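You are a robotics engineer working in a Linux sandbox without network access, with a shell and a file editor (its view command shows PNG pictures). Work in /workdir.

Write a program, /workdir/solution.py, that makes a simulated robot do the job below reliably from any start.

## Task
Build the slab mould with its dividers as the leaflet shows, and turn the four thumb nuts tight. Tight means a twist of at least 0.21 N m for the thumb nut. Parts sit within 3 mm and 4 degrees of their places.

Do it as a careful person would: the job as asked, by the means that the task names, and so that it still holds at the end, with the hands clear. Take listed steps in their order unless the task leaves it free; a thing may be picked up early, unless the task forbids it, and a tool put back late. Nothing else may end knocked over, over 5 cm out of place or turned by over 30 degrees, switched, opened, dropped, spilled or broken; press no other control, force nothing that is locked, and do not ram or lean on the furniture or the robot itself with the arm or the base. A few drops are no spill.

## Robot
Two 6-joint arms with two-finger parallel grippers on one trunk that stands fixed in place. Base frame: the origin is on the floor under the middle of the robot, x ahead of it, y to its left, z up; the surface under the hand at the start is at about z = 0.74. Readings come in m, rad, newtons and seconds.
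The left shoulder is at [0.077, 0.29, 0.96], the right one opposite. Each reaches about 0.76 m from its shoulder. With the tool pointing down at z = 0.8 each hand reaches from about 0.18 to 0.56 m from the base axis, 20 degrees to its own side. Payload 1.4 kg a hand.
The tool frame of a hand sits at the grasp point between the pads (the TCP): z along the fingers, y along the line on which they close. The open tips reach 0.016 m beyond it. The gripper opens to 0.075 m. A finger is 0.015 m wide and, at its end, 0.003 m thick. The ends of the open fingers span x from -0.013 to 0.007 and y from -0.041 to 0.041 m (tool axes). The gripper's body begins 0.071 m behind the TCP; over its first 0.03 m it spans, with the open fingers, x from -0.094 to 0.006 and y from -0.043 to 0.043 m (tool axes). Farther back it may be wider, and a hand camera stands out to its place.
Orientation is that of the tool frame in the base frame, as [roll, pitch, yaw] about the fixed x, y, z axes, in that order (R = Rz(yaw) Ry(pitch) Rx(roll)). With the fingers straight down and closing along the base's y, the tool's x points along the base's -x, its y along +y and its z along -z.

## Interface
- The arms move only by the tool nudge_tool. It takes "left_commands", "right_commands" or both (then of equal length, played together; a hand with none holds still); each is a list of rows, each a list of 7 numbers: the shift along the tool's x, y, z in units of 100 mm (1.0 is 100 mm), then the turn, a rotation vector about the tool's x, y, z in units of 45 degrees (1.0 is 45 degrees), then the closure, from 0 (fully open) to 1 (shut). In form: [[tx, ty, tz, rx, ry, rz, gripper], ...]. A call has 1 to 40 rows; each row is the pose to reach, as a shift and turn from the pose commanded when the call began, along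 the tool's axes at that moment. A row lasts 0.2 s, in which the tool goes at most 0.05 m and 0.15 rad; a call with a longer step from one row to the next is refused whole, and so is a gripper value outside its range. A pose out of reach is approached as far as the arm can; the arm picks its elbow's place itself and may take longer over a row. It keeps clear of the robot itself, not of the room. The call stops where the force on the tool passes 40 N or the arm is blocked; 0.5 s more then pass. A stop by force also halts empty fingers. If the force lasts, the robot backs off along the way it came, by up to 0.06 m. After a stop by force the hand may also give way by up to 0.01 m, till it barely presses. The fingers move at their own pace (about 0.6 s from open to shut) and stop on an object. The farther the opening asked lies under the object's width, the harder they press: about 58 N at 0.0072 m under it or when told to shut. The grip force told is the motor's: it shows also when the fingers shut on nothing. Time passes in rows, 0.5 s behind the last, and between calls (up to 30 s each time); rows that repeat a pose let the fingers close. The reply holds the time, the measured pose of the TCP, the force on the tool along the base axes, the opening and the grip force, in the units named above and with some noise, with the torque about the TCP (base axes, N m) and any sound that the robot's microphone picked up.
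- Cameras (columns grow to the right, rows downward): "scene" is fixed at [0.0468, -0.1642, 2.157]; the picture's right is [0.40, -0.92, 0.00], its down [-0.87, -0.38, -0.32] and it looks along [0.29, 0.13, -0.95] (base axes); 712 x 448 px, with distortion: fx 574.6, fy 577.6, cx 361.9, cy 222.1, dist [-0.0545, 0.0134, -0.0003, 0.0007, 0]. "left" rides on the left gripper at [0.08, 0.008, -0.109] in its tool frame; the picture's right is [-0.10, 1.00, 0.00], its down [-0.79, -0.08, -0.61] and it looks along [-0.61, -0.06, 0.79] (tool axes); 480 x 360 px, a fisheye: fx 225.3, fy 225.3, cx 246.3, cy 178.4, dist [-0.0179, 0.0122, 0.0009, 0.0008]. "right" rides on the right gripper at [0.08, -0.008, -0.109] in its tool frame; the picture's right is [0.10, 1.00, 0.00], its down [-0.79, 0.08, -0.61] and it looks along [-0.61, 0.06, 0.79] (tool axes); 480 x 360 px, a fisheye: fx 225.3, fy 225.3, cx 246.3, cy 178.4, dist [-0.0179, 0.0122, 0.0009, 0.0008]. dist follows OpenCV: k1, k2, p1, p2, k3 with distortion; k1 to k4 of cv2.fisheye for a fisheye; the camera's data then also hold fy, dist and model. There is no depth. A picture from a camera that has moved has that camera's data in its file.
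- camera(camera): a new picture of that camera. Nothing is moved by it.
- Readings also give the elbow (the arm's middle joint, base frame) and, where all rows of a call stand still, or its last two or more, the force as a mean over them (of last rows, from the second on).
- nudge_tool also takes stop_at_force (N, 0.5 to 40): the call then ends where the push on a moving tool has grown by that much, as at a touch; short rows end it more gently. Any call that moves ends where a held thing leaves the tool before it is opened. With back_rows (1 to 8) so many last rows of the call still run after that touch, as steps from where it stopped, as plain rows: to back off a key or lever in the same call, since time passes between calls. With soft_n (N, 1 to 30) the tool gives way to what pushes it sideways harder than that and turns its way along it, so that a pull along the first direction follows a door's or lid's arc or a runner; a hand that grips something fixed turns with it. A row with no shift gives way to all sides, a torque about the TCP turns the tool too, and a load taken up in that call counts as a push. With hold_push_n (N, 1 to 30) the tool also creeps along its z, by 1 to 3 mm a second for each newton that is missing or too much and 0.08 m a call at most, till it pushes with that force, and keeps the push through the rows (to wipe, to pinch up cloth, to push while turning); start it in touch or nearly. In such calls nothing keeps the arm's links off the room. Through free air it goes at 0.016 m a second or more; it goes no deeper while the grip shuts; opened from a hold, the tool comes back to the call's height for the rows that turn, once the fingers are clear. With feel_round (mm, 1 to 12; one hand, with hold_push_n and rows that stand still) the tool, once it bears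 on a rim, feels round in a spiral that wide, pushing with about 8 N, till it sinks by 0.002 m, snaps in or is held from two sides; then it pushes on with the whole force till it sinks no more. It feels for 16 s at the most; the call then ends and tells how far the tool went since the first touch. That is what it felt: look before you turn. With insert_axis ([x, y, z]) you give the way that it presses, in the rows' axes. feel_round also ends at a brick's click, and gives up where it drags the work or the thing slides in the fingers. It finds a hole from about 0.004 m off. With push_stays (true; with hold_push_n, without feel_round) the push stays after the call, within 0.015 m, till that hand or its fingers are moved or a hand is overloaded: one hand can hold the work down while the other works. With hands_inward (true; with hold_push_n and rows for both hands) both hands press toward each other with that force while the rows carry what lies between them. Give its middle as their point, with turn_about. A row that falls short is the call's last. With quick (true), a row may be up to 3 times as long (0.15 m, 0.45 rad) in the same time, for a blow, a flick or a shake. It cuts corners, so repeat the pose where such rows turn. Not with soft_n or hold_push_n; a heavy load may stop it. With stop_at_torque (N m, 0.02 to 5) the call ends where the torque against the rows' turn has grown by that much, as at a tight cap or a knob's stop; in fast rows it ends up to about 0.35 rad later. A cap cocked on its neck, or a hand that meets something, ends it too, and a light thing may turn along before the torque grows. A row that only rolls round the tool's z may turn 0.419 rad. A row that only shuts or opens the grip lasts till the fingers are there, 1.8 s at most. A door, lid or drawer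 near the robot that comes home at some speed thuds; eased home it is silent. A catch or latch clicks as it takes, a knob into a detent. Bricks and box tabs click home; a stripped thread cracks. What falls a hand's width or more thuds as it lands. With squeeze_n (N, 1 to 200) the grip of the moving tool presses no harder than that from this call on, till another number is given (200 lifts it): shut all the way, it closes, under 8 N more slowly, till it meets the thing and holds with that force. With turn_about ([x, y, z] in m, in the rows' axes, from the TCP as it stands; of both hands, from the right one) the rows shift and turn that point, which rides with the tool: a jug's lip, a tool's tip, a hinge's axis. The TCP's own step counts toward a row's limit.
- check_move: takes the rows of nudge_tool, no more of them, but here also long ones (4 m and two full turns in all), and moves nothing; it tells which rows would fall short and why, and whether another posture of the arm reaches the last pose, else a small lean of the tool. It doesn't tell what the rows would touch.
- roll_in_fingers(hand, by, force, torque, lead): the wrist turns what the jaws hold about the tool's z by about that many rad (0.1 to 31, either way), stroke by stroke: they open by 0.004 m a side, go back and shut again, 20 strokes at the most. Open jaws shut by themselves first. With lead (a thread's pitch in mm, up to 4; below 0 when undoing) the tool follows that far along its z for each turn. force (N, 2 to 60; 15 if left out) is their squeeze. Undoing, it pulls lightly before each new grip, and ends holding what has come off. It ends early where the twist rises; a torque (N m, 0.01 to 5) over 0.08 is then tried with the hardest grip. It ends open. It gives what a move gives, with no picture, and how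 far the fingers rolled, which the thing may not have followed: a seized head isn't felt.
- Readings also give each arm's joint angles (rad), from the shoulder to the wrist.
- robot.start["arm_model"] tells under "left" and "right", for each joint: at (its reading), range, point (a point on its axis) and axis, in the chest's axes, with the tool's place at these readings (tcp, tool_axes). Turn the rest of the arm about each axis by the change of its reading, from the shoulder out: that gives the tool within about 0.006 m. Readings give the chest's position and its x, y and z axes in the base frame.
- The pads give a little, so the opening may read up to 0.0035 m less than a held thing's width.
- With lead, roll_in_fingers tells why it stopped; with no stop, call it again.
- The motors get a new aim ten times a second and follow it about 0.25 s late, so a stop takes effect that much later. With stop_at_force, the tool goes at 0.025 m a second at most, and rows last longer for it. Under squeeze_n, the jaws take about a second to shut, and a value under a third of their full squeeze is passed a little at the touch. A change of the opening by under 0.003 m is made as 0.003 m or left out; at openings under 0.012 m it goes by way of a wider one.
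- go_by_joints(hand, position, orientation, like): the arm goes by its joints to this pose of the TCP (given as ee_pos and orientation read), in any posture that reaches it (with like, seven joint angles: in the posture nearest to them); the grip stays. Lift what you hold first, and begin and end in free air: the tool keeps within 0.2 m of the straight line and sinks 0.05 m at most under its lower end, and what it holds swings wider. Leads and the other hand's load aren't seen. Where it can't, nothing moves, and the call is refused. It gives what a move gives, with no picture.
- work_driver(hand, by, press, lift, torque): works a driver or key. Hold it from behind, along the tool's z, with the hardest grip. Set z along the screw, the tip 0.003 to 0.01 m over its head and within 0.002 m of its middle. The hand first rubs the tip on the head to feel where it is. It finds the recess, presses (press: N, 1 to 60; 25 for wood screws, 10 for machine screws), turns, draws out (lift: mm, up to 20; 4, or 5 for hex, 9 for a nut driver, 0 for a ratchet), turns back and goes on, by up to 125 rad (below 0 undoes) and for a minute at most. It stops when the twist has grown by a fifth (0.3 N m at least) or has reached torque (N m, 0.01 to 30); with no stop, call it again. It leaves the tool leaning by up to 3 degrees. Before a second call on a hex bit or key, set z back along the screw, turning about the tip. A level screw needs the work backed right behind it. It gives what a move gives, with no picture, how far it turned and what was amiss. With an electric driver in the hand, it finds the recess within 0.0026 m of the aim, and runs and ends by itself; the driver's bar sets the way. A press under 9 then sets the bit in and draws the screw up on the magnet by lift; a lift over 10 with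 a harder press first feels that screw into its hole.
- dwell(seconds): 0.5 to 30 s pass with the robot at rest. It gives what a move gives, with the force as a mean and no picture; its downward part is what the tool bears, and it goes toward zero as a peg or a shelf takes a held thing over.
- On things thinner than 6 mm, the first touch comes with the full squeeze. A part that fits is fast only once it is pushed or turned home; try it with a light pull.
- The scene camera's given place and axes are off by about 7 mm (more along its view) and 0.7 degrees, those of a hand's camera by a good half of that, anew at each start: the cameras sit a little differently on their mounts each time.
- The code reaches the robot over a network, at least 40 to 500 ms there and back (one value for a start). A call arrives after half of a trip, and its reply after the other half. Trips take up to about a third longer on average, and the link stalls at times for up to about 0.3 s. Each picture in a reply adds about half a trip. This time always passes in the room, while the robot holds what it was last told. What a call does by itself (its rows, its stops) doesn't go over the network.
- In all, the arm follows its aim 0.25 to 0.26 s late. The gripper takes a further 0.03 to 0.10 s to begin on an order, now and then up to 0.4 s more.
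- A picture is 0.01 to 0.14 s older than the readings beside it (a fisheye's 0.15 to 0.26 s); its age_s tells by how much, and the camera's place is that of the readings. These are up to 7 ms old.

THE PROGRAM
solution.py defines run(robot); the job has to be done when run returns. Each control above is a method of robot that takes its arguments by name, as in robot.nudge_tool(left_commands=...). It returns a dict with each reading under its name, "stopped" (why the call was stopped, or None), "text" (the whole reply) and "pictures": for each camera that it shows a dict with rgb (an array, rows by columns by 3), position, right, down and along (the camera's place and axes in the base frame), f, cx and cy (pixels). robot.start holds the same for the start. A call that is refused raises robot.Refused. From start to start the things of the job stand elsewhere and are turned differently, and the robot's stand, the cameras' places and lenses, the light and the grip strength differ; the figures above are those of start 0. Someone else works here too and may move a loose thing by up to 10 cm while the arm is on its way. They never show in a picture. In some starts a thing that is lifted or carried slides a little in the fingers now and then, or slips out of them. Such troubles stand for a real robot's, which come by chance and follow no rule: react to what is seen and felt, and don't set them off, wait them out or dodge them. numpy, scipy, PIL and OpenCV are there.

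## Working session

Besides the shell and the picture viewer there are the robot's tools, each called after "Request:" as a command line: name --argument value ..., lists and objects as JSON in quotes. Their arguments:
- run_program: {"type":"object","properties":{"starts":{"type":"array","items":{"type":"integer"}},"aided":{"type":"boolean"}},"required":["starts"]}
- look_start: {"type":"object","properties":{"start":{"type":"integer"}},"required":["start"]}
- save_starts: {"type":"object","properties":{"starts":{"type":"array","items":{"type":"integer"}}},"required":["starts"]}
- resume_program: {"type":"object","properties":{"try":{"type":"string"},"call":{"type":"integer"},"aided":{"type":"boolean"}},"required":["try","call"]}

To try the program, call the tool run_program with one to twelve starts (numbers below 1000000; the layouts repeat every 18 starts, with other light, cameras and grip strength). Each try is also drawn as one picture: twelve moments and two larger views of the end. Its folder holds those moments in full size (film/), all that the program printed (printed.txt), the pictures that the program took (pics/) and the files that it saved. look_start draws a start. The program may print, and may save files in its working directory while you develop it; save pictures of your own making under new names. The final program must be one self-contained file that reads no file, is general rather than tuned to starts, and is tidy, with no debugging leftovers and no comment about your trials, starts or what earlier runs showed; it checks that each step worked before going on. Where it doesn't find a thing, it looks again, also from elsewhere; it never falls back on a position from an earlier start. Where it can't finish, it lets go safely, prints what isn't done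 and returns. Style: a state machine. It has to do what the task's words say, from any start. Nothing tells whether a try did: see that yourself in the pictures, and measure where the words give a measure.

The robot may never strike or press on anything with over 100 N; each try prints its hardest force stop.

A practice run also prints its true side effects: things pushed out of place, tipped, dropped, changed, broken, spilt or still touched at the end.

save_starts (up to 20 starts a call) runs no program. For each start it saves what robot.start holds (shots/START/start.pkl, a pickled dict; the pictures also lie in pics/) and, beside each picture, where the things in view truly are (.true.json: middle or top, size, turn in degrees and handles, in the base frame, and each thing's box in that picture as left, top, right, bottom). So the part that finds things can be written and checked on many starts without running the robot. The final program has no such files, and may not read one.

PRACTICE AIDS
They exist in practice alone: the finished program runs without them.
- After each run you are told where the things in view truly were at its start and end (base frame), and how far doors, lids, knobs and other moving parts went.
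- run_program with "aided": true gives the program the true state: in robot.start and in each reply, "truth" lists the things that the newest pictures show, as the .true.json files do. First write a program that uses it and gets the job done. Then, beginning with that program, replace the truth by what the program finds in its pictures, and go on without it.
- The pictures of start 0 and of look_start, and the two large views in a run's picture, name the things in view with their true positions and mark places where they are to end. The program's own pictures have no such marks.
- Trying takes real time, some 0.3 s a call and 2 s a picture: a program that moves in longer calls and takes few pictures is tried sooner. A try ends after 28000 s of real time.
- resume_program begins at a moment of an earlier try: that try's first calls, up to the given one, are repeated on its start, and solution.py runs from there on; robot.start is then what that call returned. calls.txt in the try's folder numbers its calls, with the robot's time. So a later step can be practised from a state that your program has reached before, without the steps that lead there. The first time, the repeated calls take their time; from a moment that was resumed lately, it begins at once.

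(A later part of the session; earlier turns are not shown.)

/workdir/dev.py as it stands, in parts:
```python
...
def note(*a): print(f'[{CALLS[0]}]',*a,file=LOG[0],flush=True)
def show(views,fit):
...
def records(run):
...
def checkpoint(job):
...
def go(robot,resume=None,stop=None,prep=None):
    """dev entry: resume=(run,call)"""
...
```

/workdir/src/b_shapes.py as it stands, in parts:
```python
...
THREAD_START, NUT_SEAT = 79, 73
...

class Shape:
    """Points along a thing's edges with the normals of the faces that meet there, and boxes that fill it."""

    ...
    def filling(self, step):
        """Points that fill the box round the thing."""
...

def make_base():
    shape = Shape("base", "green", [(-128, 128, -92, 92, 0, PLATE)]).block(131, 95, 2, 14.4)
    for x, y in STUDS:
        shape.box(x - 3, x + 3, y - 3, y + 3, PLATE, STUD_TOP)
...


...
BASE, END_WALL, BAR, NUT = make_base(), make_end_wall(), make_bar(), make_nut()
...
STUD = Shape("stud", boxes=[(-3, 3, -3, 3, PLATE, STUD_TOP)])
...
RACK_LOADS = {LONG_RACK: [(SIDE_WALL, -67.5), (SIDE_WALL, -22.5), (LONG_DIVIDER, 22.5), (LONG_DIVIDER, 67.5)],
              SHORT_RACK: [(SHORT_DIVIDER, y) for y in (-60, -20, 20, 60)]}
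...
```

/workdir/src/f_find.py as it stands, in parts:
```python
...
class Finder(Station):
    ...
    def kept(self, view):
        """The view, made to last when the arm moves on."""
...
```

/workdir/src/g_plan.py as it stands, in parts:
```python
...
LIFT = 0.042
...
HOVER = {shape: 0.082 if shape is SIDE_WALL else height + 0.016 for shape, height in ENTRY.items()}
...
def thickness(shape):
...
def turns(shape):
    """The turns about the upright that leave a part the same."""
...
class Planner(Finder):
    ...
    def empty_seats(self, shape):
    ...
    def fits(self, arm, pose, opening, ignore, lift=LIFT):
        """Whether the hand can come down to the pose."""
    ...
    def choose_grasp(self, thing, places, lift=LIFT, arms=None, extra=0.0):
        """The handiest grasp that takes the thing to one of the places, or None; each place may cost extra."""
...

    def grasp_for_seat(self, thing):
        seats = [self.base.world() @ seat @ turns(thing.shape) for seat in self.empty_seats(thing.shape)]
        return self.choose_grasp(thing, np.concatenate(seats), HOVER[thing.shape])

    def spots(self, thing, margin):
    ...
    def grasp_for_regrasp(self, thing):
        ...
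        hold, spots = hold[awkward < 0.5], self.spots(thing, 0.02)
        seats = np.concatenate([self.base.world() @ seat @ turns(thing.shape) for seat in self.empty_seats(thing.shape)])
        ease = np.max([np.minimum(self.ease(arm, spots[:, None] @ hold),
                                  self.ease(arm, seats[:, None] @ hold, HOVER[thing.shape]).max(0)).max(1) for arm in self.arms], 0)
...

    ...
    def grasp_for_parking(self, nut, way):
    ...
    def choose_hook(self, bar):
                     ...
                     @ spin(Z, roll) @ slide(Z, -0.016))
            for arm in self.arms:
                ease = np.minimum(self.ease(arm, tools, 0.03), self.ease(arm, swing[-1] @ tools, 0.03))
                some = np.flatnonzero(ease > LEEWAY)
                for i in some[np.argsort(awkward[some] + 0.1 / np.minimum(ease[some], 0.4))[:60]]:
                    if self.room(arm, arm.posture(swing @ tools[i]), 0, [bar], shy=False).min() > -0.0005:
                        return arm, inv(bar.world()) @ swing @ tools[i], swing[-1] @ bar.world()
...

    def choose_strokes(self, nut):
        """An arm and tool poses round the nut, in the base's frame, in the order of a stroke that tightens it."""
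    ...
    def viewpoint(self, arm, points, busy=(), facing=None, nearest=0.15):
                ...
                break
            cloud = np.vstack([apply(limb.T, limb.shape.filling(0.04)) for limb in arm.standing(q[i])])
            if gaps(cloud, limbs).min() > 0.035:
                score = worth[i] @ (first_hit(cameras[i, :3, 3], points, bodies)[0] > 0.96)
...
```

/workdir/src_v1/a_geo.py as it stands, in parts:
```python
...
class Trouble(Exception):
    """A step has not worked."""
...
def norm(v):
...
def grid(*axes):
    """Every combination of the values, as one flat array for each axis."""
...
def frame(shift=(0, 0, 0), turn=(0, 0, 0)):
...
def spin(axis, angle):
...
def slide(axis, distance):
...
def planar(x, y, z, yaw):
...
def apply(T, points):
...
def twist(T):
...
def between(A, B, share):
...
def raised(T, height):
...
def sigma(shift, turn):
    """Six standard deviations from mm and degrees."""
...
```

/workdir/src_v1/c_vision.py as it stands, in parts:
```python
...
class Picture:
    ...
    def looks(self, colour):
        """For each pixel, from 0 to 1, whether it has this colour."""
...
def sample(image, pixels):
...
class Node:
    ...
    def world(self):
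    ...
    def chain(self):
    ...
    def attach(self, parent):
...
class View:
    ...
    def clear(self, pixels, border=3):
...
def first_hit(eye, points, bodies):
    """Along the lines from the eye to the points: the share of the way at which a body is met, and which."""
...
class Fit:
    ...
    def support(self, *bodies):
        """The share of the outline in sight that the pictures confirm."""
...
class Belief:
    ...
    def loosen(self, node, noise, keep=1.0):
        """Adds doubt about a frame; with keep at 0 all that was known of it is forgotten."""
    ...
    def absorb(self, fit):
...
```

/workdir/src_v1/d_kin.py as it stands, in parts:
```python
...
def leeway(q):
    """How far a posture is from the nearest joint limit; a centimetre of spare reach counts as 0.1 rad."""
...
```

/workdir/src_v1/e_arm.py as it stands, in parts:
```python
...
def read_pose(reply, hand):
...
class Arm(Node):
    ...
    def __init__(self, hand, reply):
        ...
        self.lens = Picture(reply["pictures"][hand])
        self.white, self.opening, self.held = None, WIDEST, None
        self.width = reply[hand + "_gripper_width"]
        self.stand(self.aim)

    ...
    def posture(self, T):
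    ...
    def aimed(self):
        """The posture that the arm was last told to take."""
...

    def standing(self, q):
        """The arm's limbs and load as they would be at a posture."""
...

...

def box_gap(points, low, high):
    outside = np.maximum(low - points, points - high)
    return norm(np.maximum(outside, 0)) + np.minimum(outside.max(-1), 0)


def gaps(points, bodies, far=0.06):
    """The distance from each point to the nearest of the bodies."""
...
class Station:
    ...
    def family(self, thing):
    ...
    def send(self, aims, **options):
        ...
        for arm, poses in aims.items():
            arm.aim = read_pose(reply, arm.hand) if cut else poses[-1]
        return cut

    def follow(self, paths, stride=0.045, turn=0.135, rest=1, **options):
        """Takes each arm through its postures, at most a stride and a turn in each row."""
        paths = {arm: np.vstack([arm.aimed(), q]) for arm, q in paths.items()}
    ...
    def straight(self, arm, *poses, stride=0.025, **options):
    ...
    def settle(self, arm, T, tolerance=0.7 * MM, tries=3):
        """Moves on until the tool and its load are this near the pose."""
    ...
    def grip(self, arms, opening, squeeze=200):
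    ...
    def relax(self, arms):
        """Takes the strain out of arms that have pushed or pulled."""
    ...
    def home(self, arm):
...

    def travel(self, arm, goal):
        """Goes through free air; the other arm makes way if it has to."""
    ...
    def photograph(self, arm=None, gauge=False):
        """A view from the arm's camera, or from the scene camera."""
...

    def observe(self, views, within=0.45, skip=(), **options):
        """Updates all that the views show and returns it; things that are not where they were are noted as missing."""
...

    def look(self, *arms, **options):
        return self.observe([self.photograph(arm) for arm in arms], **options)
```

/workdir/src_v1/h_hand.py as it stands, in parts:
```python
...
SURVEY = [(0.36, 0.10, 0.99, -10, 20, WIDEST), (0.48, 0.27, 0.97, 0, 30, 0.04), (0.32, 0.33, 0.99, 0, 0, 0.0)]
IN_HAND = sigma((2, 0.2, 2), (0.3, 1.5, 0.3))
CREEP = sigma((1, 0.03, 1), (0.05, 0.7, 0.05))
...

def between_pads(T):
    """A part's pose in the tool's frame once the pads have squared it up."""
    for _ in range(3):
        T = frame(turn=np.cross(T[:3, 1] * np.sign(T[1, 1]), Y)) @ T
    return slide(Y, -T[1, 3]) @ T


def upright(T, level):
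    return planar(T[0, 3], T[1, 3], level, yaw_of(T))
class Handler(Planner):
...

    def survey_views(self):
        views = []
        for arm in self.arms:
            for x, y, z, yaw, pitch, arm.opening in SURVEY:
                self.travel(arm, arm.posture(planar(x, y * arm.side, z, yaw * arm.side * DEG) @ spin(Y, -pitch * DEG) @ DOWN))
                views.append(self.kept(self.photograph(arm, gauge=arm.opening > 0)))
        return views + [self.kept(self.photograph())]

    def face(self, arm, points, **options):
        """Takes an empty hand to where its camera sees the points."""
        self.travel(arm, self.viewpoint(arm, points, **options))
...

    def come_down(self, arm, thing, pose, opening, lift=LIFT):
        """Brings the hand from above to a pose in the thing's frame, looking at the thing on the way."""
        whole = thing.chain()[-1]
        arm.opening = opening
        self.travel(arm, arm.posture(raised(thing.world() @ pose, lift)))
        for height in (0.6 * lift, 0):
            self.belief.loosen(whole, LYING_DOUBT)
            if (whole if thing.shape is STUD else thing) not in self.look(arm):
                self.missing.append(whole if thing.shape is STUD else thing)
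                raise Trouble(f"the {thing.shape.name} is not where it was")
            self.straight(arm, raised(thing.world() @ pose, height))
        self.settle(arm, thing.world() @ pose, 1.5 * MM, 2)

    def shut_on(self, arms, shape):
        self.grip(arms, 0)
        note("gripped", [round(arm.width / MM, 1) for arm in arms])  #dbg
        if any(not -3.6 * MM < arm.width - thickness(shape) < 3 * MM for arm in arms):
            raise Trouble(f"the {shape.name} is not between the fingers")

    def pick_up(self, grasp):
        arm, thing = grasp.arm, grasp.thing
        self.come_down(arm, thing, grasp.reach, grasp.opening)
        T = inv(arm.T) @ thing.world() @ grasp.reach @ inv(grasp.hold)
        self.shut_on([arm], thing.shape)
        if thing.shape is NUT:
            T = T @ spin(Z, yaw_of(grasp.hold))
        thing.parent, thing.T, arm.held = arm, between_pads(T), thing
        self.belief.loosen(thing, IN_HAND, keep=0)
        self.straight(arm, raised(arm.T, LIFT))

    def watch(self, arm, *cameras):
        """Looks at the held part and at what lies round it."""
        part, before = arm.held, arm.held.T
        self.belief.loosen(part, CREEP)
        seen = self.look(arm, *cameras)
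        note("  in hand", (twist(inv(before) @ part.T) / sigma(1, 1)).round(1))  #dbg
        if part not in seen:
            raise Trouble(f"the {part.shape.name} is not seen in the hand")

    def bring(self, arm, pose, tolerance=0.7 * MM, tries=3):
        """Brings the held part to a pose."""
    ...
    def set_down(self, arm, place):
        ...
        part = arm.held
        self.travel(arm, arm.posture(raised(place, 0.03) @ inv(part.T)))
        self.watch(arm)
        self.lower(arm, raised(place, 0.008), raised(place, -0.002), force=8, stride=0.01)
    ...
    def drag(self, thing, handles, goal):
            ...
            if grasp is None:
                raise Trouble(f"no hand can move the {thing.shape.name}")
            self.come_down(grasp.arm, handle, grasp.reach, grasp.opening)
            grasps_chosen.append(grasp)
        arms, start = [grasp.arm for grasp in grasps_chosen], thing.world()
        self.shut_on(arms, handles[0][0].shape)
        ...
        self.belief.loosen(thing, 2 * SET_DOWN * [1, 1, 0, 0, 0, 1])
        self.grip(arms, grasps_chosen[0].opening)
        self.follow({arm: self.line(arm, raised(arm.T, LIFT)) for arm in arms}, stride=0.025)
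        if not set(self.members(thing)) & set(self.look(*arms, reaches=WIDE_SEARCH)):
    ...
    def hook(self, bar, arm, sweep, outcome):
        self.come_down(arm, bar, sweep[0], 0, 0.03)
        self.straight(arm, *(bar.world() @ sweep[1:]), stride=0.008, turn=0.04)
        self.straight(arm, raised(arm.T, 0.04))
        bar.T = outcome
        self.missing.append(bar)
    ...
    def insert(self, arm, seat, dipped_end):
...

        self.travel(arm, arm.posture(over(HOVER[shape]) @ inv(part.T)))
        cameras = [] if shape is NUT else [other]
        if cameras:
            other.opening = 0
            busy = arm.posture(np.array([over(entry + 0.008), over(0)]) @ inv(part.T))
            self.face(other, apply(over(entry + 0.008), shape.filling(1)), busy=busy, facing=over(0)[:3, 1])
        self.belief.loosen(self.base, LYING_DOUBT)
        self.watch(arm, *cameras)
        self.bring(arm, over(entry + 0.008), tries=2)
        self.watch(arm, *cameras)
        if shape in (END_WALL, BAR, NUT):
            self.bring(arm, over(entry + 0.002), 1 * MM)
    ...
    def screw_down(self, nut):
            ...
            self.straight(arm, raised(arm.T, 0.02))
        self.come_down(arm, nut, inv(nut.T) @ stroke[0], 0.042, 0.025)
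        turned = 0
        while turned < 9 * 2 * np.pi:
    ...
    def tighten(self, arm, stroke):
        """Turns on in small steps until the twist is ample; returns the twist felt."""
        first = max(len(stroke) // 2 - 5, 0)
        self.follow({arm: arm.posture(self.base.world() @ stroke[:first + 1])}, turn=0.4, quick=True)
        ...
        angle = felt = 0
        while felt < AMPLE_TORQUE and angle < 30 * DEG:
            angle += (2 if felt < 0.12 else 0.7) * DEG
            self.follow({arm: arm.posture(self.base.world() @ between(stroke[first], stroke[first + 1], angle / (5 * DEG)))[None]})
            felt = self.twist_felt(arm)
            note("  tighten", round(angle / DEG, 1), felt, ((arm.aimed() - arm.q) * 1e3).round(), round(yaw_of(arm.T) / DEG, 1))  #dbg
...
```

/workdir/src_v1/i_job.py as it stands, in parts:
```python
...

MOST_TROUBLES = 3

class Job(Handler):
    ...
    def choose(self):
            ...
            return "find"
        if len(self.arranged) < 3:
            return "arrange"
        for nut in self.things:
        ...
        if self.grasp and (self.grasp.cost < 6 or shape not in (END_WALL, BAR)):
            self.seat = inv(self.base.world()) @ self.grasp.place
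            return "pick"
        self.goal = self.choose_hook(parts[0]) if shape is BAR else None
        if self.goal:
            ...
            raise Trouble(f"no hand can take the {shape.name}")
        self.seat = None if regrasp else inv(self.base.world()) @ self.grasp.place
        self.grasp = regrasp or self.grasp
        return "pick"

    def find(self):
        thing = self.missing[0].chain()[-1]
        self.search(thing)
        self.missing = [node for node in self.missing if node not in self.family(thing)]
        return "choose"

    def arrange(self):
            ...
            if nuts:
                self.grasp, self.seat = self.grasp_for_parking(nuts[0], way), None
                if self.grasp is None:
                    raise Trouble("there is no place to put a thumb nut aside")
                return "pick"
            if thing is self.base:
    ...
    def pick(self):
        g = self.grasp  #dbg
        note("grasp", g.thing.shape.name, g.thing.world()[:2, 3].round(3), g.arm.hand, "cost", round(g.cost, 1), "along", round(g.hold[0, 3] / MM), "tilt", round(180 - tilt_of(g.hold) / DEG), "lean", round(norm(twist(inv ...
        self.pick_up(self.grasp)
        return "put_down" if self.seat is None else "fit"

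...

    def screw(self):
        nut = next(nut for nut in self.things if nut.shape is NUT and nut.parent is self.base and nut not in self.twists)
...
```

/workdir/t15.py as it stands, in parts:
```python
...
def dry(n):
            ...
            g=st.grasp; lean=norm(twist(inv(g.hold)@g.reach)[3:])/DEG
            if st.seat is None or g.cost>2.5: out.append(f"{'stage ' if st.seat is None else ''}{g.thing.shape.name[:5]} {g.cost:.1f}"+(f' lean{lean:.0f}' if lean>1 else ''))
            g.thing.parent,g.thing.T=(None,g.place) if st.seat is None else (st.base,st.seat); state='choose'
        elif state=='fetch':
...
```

```bash
cd /workdir && sed -n 106,135p runs/014_start5/log.txt | cut -c1-200; python3 - <<'E'
from dev import *
rec=records('014_start5')
for i in range(18,29):
    n,kw,r=rec[i]
    print(i,n,len(kw.get('right_commands',[])), r.get('t'), r.get('right_ee_pos'), r.get('right_gripper_width'), r.get('right_wrist_force'), [ (t['centre'],t['tilt']) for t in r.get('truth',[]) if t['name']=='thumb nut'])
print(rec[24][2]['text'][-500:])
E
```

```text
[13] goal base [0.542 0.105] 96 [0.437 0.075] 90
[13] == pick t 11.5
[13] grasp thumb nut [0.372 0.118] right cost 1.0 along -1 tilt 20 lean 0 to [ 0.445 -0.114  0.74 ] False
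[15] fit 2.5 short:0.70/20
[17] fit 3.0 short:0.00/4 short:0.00/7 short:0.60/15 short:0.67/18 clamp:0.17/3 thumb:0.71/31
[18]     miss [ 1.1 -1.  -0.3] [1.1 1.1 0.4] [-1.  2.  0. -3.  3. -3.]
[19]     miss [ 0.3 -0.6 -0.6] [0.3 0.6 0.7] [-1.  3. -5.  2.  6. -2.]
[20] gripped [26.5]
[21] == put_down t 36.9
[23] fit 2.0 clamp:0.69/16 thumb:0.58/8
[23]   in hand [-0.2 -0.   0.2 -0.  -0.   0. ]
[24] nudge_tool t: 41.4 | left_ee_pos: [0.3211, 0.331, 0.9892] | left_orientation: [3.134, 0.004, 3.14] | left_wrist_force: [0.8, 0.8, 0.4] | left_ft_torque: [-0.01, 0.0, 0.01] | left_gripper_width: 0
[28] fit 2.8 
[28] == choose t 44.6
[28] == arrange t 44.6
[28] goal base [0.543 0.107] 96 [0.437 0.075] 90
[28] == pick t 44.6
[28] grasp thumb nut [0.381 0.028] right cost 0.6 along -1 tilt 10 lean 0 to [ 0.438 -0.169  0.74 ] False
[30] fit 1.6 short:0.78/32
[32] fit 1.8 short:0.77/31
[33]     miss [ 0.8 -1.2  1.2] [0.9 1.3 1.3] [ -2.  13. -18.   5.  -4.   6.]
[34]     miss [ 0.8  0.1 -0.1] [0.9 0.2 0.1] [ -0.  11. -15.   3.  -4.   3.]
[35] gripped [26.5]
[36] == put_down t 53.1
[38] fit 2.3 long :0.75/10 thumb:0.67/11
[38]   in hand [ 0.7 -0.   0.   0.   0.3  0. ]
[43] fit 0.9 
[43] == choose t 60.5
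[43] == arrange t 60.5
[43] goal base [0.543 0.106] 96 [0.437 0.075] 90
18 nudge_tool 2 33.3 [0.3698, 0.1273, 0.7667] 0.0502 [0.5, 1.0, 0.2] [([0.374, 0.117, 0.748], 0), ([0.398, -0.132, 0.748], 0), ([0.384, -0.074, 0.748], 0)]
19 nudge_tool 1 34.1 [0.369, 0.1278, 0.7664] 0.0502 [-0.4, -0.5, 1.1] [([0.374, 0.117, 0.748], 0), ([0.398, -0.132, 0.748], 0), ([0.384, -0.074, 0.748], 0)]
20 nudge_tool 1 35.5 [0.3687, 0.1281, 0.7663] 0.0265 [-0.7, -0.3, 1.0] [([0.374, 0.117, 0.748], 0), ([0.398, -0.132, 0.748], 0), ([0.384, -0.074, 0.748], 0)]
21 nudge_tool 4 36.9 [0.3684, 0.1282, 0.8051] 0.0265 [0.2, 0.0, -1.1] [([0.373, 0.117, 0.786], 0), ([0.398, -0.132, 0.748], 0), ([0.384, -0.074, 0.748], 0)]
22 nudge_tool 9 39.4 [0.4453, -0.1056, 0.7934] 0.0265 [-0.8, -0.1, 1.1] [([0.447, -0.112, 0.779], 0), ([0.398, -0.132, 0.748], 0), ([0.384, -0.074, 0.748], 0)]
23 camera 0 None None None None [([0.447, -0.112, 0.779], 0), ([0.398, -0.132, 0.748], 0), ([0.384, -0.074, 0.748], 0)]
24 nudge_tool 6 41.4 [0.4474, -0.1069, 0.7763] 0.0 [-0.3, -0.2, -0.4] [([0.447, -0.111, 0.749], 6), ([0.398, -0.132, 0.748], 0), ([0.384, -0.074, 0.748], 0)]
25 nudge_tool 1 42.2 [0.4475, -0.1068, 0.7764] 0.0 [-0.7, 0.2, -1.0] [([0.447, -0.111, 0.749], 6), ([0.398, -0.132, 0.748], 0), ([0.384, -0.074, 0.748], 0)]
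26 nudge_tool 1 43.2 [0.4474, -0.1062, 0.777] 0.0411 [0.4, 0.0, 0.2] [([0.45, -0.125, 0.751], 39), ([0.398, -0.132, 0.748], 0), ([0.384, -0.074, 0.748], 0)]
27 nudge_tool 4 44.6 [0.4467, -0.1068, 0.8146] 0.0411 [-0.3, 0.0, -0.5] [([0.447, -0.116, 0.748], 0), ([0.398, -0.132, 0.748], 0), ([0.384, -0.074, 0.748], 0)]
28 camera 0 None None None None [([0.447, -0.116, 0.748], 0), ([0.398, -0.132, 0.748], 0), ([0.384, -0.074, 0.748], 0)]
right_wrist_force: [-0.3, -0.2, -0.4]
right_ft_torque: [-0.01, -0.02, 0.0]
right_gripper_width: 0.0
right_gripper_force: 44.5
right_joint angles: [0.483, 0.661, 0.0, 1.803, 0.293, 1.686, 0.232]
right_elbow: [0.2211, -0.2151, 1.1679]
right joints allow a turn about the tool's z of: [1.745, -2.269]
chest position: [-0.0, -0.0, 0.96]
chest axes: [[1.0, 0.0, 0.0], [0.0, 1.0, 0.0], [0.0, 0.0, 1.0]]
stopped in row 4 (right hand): the held thing left the tool; the commanded pose is now the measured one
```

```bash
cd /workdir && cat > ed.py <<'E'
def sub(f,a,b):
    f='/workdir/src/'+f; s=open(f).read(); assert s.count(a)==1,(f,a[:60],s.count(a))
    open(f,'w').write(s.replace(a,b))
def block(f,start,end,new):
    """replace from the line containing start up to (not incl.) the line containing end"""
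    f='/workdir/src/'+f; s=open(f).read(); assert s.count(start)==1,(f,start,s.count(start))
    i=s.rfind('\n',0,s.index(start))+1
    j=len(s) if end is None else s.rfind('\n',0,s.index(end,i+len(start)))+1
    open(f,'w').write(s[:i]+new+s[j:])
E
python3 - <<'E'
from ed import *
sub('b_shapes.py','''

def make_base():''','''
    @functools.cached_property
    def core(self):
        """Points spread through the thing's material."""
        step = max(norm(self.high - self.low) / 18, 0.005)
        points = np.stack(grid(*(a + (b - a) * (np.arange(n) + 0.5) / n for a, b, n in
                                 zip(self.low, self.high, np.ceil((self.high - self.low) / step)))), 1)
        return points[box_gap(points[:, None], self.boxes[:, 0], self.boxes[:, 1]).min(1) < 0]


def make_base():''')
block('e_arm.py','def box_gap(','def gaps(','')
sub('b_shapes.py','''class Shape:''','''def box_gap(points, low, high):
    outside = np.maximum(low - points, points - high)
    return norm(np.maximum(outside, 0)) + np.minimum(outside.max(-1), 0)


class Shape:''')
sub('e_arm.py','''        self.white, self.opening, self.held = None, WIDEST, None
''','''        self.white, self.opening, self.held, self.span = None, WIDEST, None, 0.0
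''')
sub('e_arm.py','''    def standing(self, q):''','''    def has_lost(self):
        return self.held is not None and self.width < self.span / 2

    def cloud(self, postures):
        return np.vstack([apply(limb.T, limb.shape.filling(0.04)) for q in postures for limb in self.standing(q)])

    def standing(self, q):''')
sub('e_arm.py','''            arm.aim = read_pose(reply, arm.hand) if cut else poses[-1]
''','''            arm.aim = read_pose(reply, arm.hand) if cut else poses[-1]
        for arm in self.arms:
            if arm.has_lost():
                raise Trouble(f"the {arm.held.shape.name} has slipped out of the {arm.hand} hand")
''')
sub('e_arm.py','''    def travel(self, arm, goal):''','''    def make_way(self, arm, *poses):
        """Sends the other arm home if this one would come near it at any of the tool poses."""
        other = self.other(arm)
        if gaps(arm.cloud(arm.posture(np.array(poses))), other.standing(other.q)).min() < 0.055:
            self.travel(other, self.home(other))

    def rise(self, arm, height):
        """Goes straight up, as far as the arm reaches."""
        poses = raised(arm.T, np.linspace(0, height, 8))
        self.straight(arm, poses[np.sum(np.cumprod(leeway(arm.posture(poses[1:])) > -0.03))])

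    def travel(self, arm, goal):''')
block('e_arm.py','def observe(self, views','def look(self','''    def presence(self, thing, views):
        """How far the views show the thing's colour where it should be, from 0 to 1; 1 if they show too little."""
        points, likes = apply(thing.world(), thing.shape.core), []
        for view in views:
            pixels = view.pixels(points)
            seen = first_hit(view.camera.world()[:3, 3], points, self.things)[1] == self.things.index(thing)
            likes += list(sample(view.picture.looks(thing.shape.colour), pixels[seen & view.clear(pixels)]))
        return np.mean(likes) if len(likes) > len(points) / 3 else 1.0

    def observe(self, views, within=0.45, skip=(), **options):
        """Updates all that the views show and returns it; things that are not where they were are noted as missing."""
        pairs = [(view, thing) for view in views for thing in self.things if thing.shape not in RACK_LOADS
                 and thing not in skip and norm(thing.world()[:3, 3] - view.camera.world()[:3, 3]) < within
                 and view.clear(view.pixels(apply(thing.world(), thing.shape.points[::7]))).any()]
        while pairs:
            fit = self.belief.fit(pairs, self.things, **options)
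            note("fit", round(fit.surprise, 1), " ".join(f"{t.shape.name[:5]}:{fit.support(t):.2f}/{n}" for t, n in fit.expected.items() if n and (fit.support(t) < 0.8 or t.parent in self.arms)))  #dbg
            show(views, fit)  #dbg
            poor = [thing for thing, count in fit.expected.items() if count >= 12 and fit.support(thing) < 0.4]
            if not poor:
                self.belief.absorb(fit)
                seen = [thing for thing, count in fit.found.items() if count >= 6]
                self.missing = [thing for thing in self.missing if thing not in seen]
                return seen
            note("  poor", [(t.shape.name, round(float(self.presence(t, views)), 2)) for t in poor])  #dbg
            self.missing += [thing for thing in poor if thing not in self.missing and self.presence(thing, views) < 0.45]
            pairs = [pair for pair in pairs if pair[1] not in poor]
        return []

''')
sub('g_plan.py','''            cloud = np.vstack([apply(limb.T, limb.shape.filling(0.04)) for limb in arm.standing(q[i])])
            if gaps(cloud, limbs).min() > 0.035:''','''            if gaps(arm.cloud([q[i]]), limbs).min() > 0.035:''')
sub('g_plan.py','''    def grasp_for_seat(self, thing):
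        seats = [self.base.world() @ seat @ turns(thing.shape) for seat in self.empty_seats(thing.shape)]
        return self.choose_grasp(thing, np.concatenate(seats), HOVER[thing.shape])
''','''    def seat_poses(self, shape):
        return np.concatenate([self.base.world() @ seat @ turns(shape) for seat in self.empty_seats(shape)])

    def grasp_for_seat(self, thing):
        return self.choose_grasp(thing, self.seat_poses(thing.shape), HOVER[thing.shape])

    def choose_place(self, arm, places, lift=LIFT):
        """The handiest of the places for the part that the arm holds, or None."""
        tools = places @ inv(arm.held.T)
        ease = self.ease(arm, tools, lift)
        return next((places[i] for i in np.argsort(-ease)[:40]
                     if ease[i] > 0 and self.fits(arm, tools[i], arm.span + 0.008, [], lift)), None)
''')
sub('g_plan.py','''        seats = np.concatenate([self.base.world() @ seat @ turns(thing.shape) for seat in self.empty_seats(thing.shape)])
        ease =''','''        seats = self.seat_poses(thing.shape)
        ease =''')
block('h_hand.py','def between_pads','def upright','''def between_pads(T):
    """The tool pose that a grasp asks for, in the tool's frame, once the pads have squared the part up."""
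    for _ in range(3):
        T = frame(turn=np.cross(T[:3, 1], Y)) @ T
    return slide(Y, -T[1, 3]) @ T


''')
block('h_hand.py','def survey_views','def face','''    def survey_views(self):
        views = []
        for arm in self.arms:
            for x, y, z, yaw, pitch, opening in SURVEY:
                arm.opening = 0 if arm.held else opening
                self.travel(arm, arm.posture(planar(x, y * arm.side, z, yaw * arm.side * DEG) @ spin(Y, -pitch * DEG) @ DOWN))
                views.append(self.kept(self.photograph(arm, gauge=arm.opening > 0)))
        return views + [self.kept(self.photograph())]

''')
block('h_hand.py','def come_down','def bring','''    def come_down(self, arm, thing, pose, opening, lift=LIFT):
        """Brings the hand from above to a pose in the thing's frame, looking at the thing on the way."""
        whole = thing.chain()[-1]
        target = whole if thing.shape is STUD else thing
        arm.opening = opening
        self.travel(arm, arm.posture(raised(thing.world() @ pose, lift)))
        for height in (0.6 * lift, 0):
            self.belief.loosen(whole, LYING_DOUBT)
            if whole.shape in RACK_LOADS:
                self.belief.loosen(thing, IN_RACK)
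            if target not in self.look(arm):
                self.missing.append(target)
                raise Trouble(f"the {thing.shape.name} is not where it was")
            self.straight(arm, raised(thing.world() @ pose, height))
        self.settle(arm, thing.world() @ pose, 1.5 * MM, 2)

    def shut_on(self, arms, shape):
        self.grip(arms, 0)
        note("gripped", [round(arm.width / MM, 1) for arm in arms])  #dbg
        if any(not -min(3.6 * MM, thickness(shape) / 2) < arm.width - thickness(shape) < 3 * MM for arm in arms):
            raise Trouble(f"the {shape.name} is not between the fingers")

    def pick_up(self, grasp):
        arm, thing = grasp.arm, grasp.thing
        self.make_way(arm, *raised(thing.world() @ grasp.reach, [0, LIFT]))
        self.come_down(arm, thing, grasp.reach, grasp.opening)
        self.shut_on([arm], thing.shape)
        thing.T = between_pads(inv(arm.T) @ thing.world() @ grasp.reach) @ inv(grasp.hold)
        thing.parent, arm.held, arm.span = arm, thing, arm.width
        self.belief.loosen(thing, IN_HAND, keep=0)
        self.straight(arm, raised(arm.T, LIFT))

    def watch(self, arm, *cameras):
        """Looks at the held part and at what lies round it; returns what was seen."""
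        part, before = arm.held, arm.held.T
        self.belief.loosen(part, CREEP)
        views = [self.photograph(each) for each in (arm, *cameras)]
        seen = self.observe(views)
        if part not in seen and part.shape is not NUT:
            self.belief.loosen(part, 8 * CREEP)
            seen = self.observe(views, reaches=WIDE_SEARCH)
            if part not in seen:
                raise Trouble(f"the {part.shape.name} is not seen in the hand")
        note("  in hand", (twist(inv(before) @ part.T) / sigma(1, 1)).round(1))  #dbg
        return seen

''')
sub('h_hand.py','''        self.travel(arm, arm.posture(raised(place, 0.03) @ inv(part.T)))
''','''        self.make_way(arm, place @ inv(part.T))
        self.travel(arm, arm.posture(raised(place, 0.03) @ inv(part.T)))
''')
sub('h_hand.py','''                raise Trouble(f"no hand can move the {thing.shape.name}")
''','''                raise Trouble(f"no hand can move the {thing.shape.name}")
            if not grasps_chosen:
                self.make_way(grasp.arm, handle.world() @ grasp.reach, grasp.place @ grasp.hold)
''')
sub('h_hand.py','''        self.grip(arms, grasps_chosen[0].opening)
''','''        if thing.shape in RACK_LOADS:
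            self.belief.loosen(handles[0][0], 3 * IN_RACK)
        self.grip(arms, grasps_chosen[0].opening)
''')
sub('h_hand.py','''        self.come_down(arm, bar, sweep[0], 0, 0.03)
''','''        self.make_way(arm, *(bar.world() @ sweep), raised(bar.world() @ sweep[-1], 0.04))
        self.come_down(arm, bar, sweep[0], 0, 0.03)
''')
sub('h_hand.py','''        self.straight(arm, raised(arm.T, 0.04))
''','''        self.rise(arm, 0.04)
''')
sub('h_hand.py','''        self.belief.loosen(self.base, LYING_DOUBT)
        self.watch(arm, *cameras)
''','''        self.belief.loosen(self.base, LYING_DOUBT)
        if not set(self.watch(arm, *cameras)) & set(self.family(self.base)):
            self.missing.append(self.base)
            raise Trouble("the base is not where it was")
''')
sub('h_hand.py','''        self.travel(arm, arm.posture(over(HOVER[shape]) @ inv(part.T)))
        cameras = [] if shape is NUT else [other]
''','''        cameras = [] if shape is NUT else [other]
        if not cameras:
            self.make_way(arm, over(0) @ inv(part.T))
        self.travel(arm, arm.posture(over(HOVER[shape]) @ inv(part.T)))
''')
sub('h_hand.py','''        self.come_down(arm, nut, inv(nut.T) @ stroke[0], 0.042, 0.025)
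''','''        self.make_way(arm, *(self.base.world() @ stroke[::6]))
        self.come_down(arm, nut, inv(nut.T) @ stroke[0], 0.042, 0.025)
''')
sub('h_hand.py','''            angle += (2 if felt < 0.12 else 0.7) * DEG
            self.follow({arm: arm.posture(self.base.world() @ between(stroke[first], stroke[first + 1], angle / (5 * DEG)))[None]})
''','''            angle += (4 if felt < 0.2 else 2) * DEG
            self.follow({arm: arm.posture(self.base.world() @ between(stroke[first], stroke[first + 1], angle / (5 * DEG)))[None]}, rest=3)
''')
sub('h_hand.py','angle < 30 * DEG','angle < min(60, 5 * len(stroke[first + 1:])) * DEG')
sub('h_hand.py','len(stroke) // 2 - 5','len(stroke) // 2 - 6')
block('i_job.py','MOST_TROUBLES = 3','def survey','''MOST_TROUBLES = 6


class Job(Handler):
    """Each state is a method that does one step, checks it and names the next state."""

    def __init__(self, robot):
        super().__init__(robot)
        self.state, self.troubles = "survey", 0
        self.grasp = self.spot = self.seat = self.goal = self.part = None
        self.arranged, self.twists = [], {}

    def work(self):
        while self.state:
            checkpoint(self)  #dbg
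            try:
                self.state = getattr(self, self.state)()
            except (Trouble, self.robot.Refused) as trouble:
                note("TROUBLE", self.state, trouble)  #dbg
                print(f"{self.state}: {trouble}")
                self.troubles += 1
                self.state = "recover" if self.troubles <= MOST_TROUBLES else None

    def recover(self):
        """Gets the hands into free air."""
        lost = [arm for arm in self.arms if arm.has_lost()]
        for arm in lost:
            arm.held.attach(None)
            arm.held.T = upright(arm.held.T, TABLE)
            self.missing.append(arm.held)
            arm.held = None
        self.relax(self.arms)
        for arm in self.arms:
            if not arm.held and arm.opening < arm.width - 2 * MM:
                self.grip([arm], min(arm.width + 0.013, WIDEST))
            if arm.T[2, 3] < TABLE + 0.15:
                self.rise(arm, TABLE + 0.15 - arm.T[2, 3])
        self.goal = None
        return "choose" if self.base else "survey"

''')
sub('i_job.py','''        if len(self.arranged) < 3:
''','''        for arm in self.arms:
            if arm.held:
                return "carry"
        if len(self.arranged) < 3:
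''')
sub('i_job.py','''            self.seat = inv(self.base.world()) @ self.grasp.place
            return "pick"
        self.goal''','''            self.spot = None
            return "pick"
        self.goal''')
sub('i_job.py','''        self.seat = None if regrasp else inv(self.base.world()) @ self.grasp.place
        self.grasp = regrasp or self.grasp
''','''        self.grasp, self.spot = (regrasp, regrasp.place) if regrasp else (self.grasp, None)
''')
sub('i_job.py','''        thing = self.missing[0].chain()[-1]
        self.search(thing)
''','''        thing = self.missing[0].chain()[-1]
        if thing not in self.arms:
            self.search(thing)
''')
sub('i_job.py','''                self.grasp, self.seat = self.grasp_for_parking(nuts[0], way), None
                if self.grasp is None:
                    raise Trouble("there is no place to put a thumb nut aside")
''','''                self.grasp = self.grasp_for_parking(nuts[0], way)
                if self.grasp is None:
                    raise Trouble("there is no place to put a thumb nut aside")
                self.spot = self.grasp.place
''')
sub('i_job.py','self.seat is not None)  #dbg','self.spot is None)  #dbg')
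block('i_job.py','''        return "put_down" if self.seat is None else "fit"''','def screw(','''        return "carry"

    def carry(self):
        """Decides where the held part goes."""
        arm = self.holder()
        if self.spot is not None:
            return "put_down"
        place = self.choose_place(arm, self.seat_poses(arm.held.shape), HOVER[arm.held.shape])
        if place is None:
            raise Trouble(f"the {arm.held.shape.name} is held awkwardly")
        self.seat = inv(self.base.world()) @ place
        return "fit"

    def holder(self):
        return next(arm for arm in self.arms if arm.held)

    def put_down(self):
        self.set_down(self.holder(), self.spot)
        return "choose"

    def fit(self):
        arm = self.holder()
        self.part = arm.held
        if not any(self.insert(arm, self.seat, end) for end in (1, -1, 1)):
            raise Trouble(f"the {self.part.shape.name} does not go in")
        return "check"

    def check(self):
        part = self.part
        part.T = raised(self.seat, (THREAD_START - NUT_SEAT) * MM * (part.shape is NUT))
        self.belief.loosen(part, IN_SEAT, keep=0)
        seen = self.look(*self.arms)
        note("checked", part.shape.name, part in seen, (twist(inv(self.seat) @ part.T) / sigma(1, 1)).round(1))  #dbg
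        if part not in seen:
            raise Trouble(f"the {part.shape.name} is not seen in its seat")
        self.troubles = 0
        return "choose"

''')
E
cat > solution.py <<'E'
import sys
sys.path.insert(0,'/workdir')
from dev import *
def run(robot):
    job=go(robot)
    if len(job.twists)==4 and not job.missing:
        nut=[t for t in job.twists][1]
        arm,stroke=job.choose_strokes(nut)
        job.come_down(arm,nut,inv(nut.T)@stroke[0],0.042,0.025)
        job.grip([arm],0)
        for k in range(1,min(len(stroke),36)):
            job.follow({arm:arm.posture(job.base.world()@stroke[k])[None]},rest=3)
            note('over',k*5,job.twist_felt(arm),((arm.aimed()-arm.q)*1e3).round(),round(arm.width*1e3,1))
            if abs(arm.width-0.027)>0.004: break
        job.relax([arm]); job.grip([arm],0.042); job.rise(arm,0.05)
E
head -5 <(git -C /workdir status 2>&1); cat runs/014_start0/solution.py; export OMP_NUM_THREADS=1 OPENBLAS_NUM_THREADS=1; sed -i "s/if st.seat is None or g.cost/if st.spot is not None or g.cost/; s/'stage ' if st.seat is None/'stage ' if st.spot is not None/; s/(None,g.place) if st.seat is None else (st.base,st.seat)/(None,g.place) if st.spot is not None else (st.base,inv(st.base.world())@g.place)/" t15.py; python3 t15.py 0 5
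```

```text
bash: line 449: git: command not found
import sys; sys.path.insert(0,'/workdir')
from dev import *
def run(robot):
    go(robot)
0 [2s] drag base [-45.  -0.] 0 ->[ 0.412 -0.002] | stage end w 1.2 | hook r -14 p20 | hook l 14 p30 | clamp 2.9 | 240/0 | 245/0 | 240/0
5 [1s] stage thumb 0.5 | stage thumb 0.4 | drag base [-105.  -30.] -6 ->[0.438 0.075] | drag rack [  0. -10.] -20 ->[ 0.574 -0.193] | stage end w 7.7 lean40 | long  2.9 | hook l 26 p35 | clamp 3.0 | hook l 32 p40 | clamp 3.3 | 245/0 | 240/0 | 135/16
```

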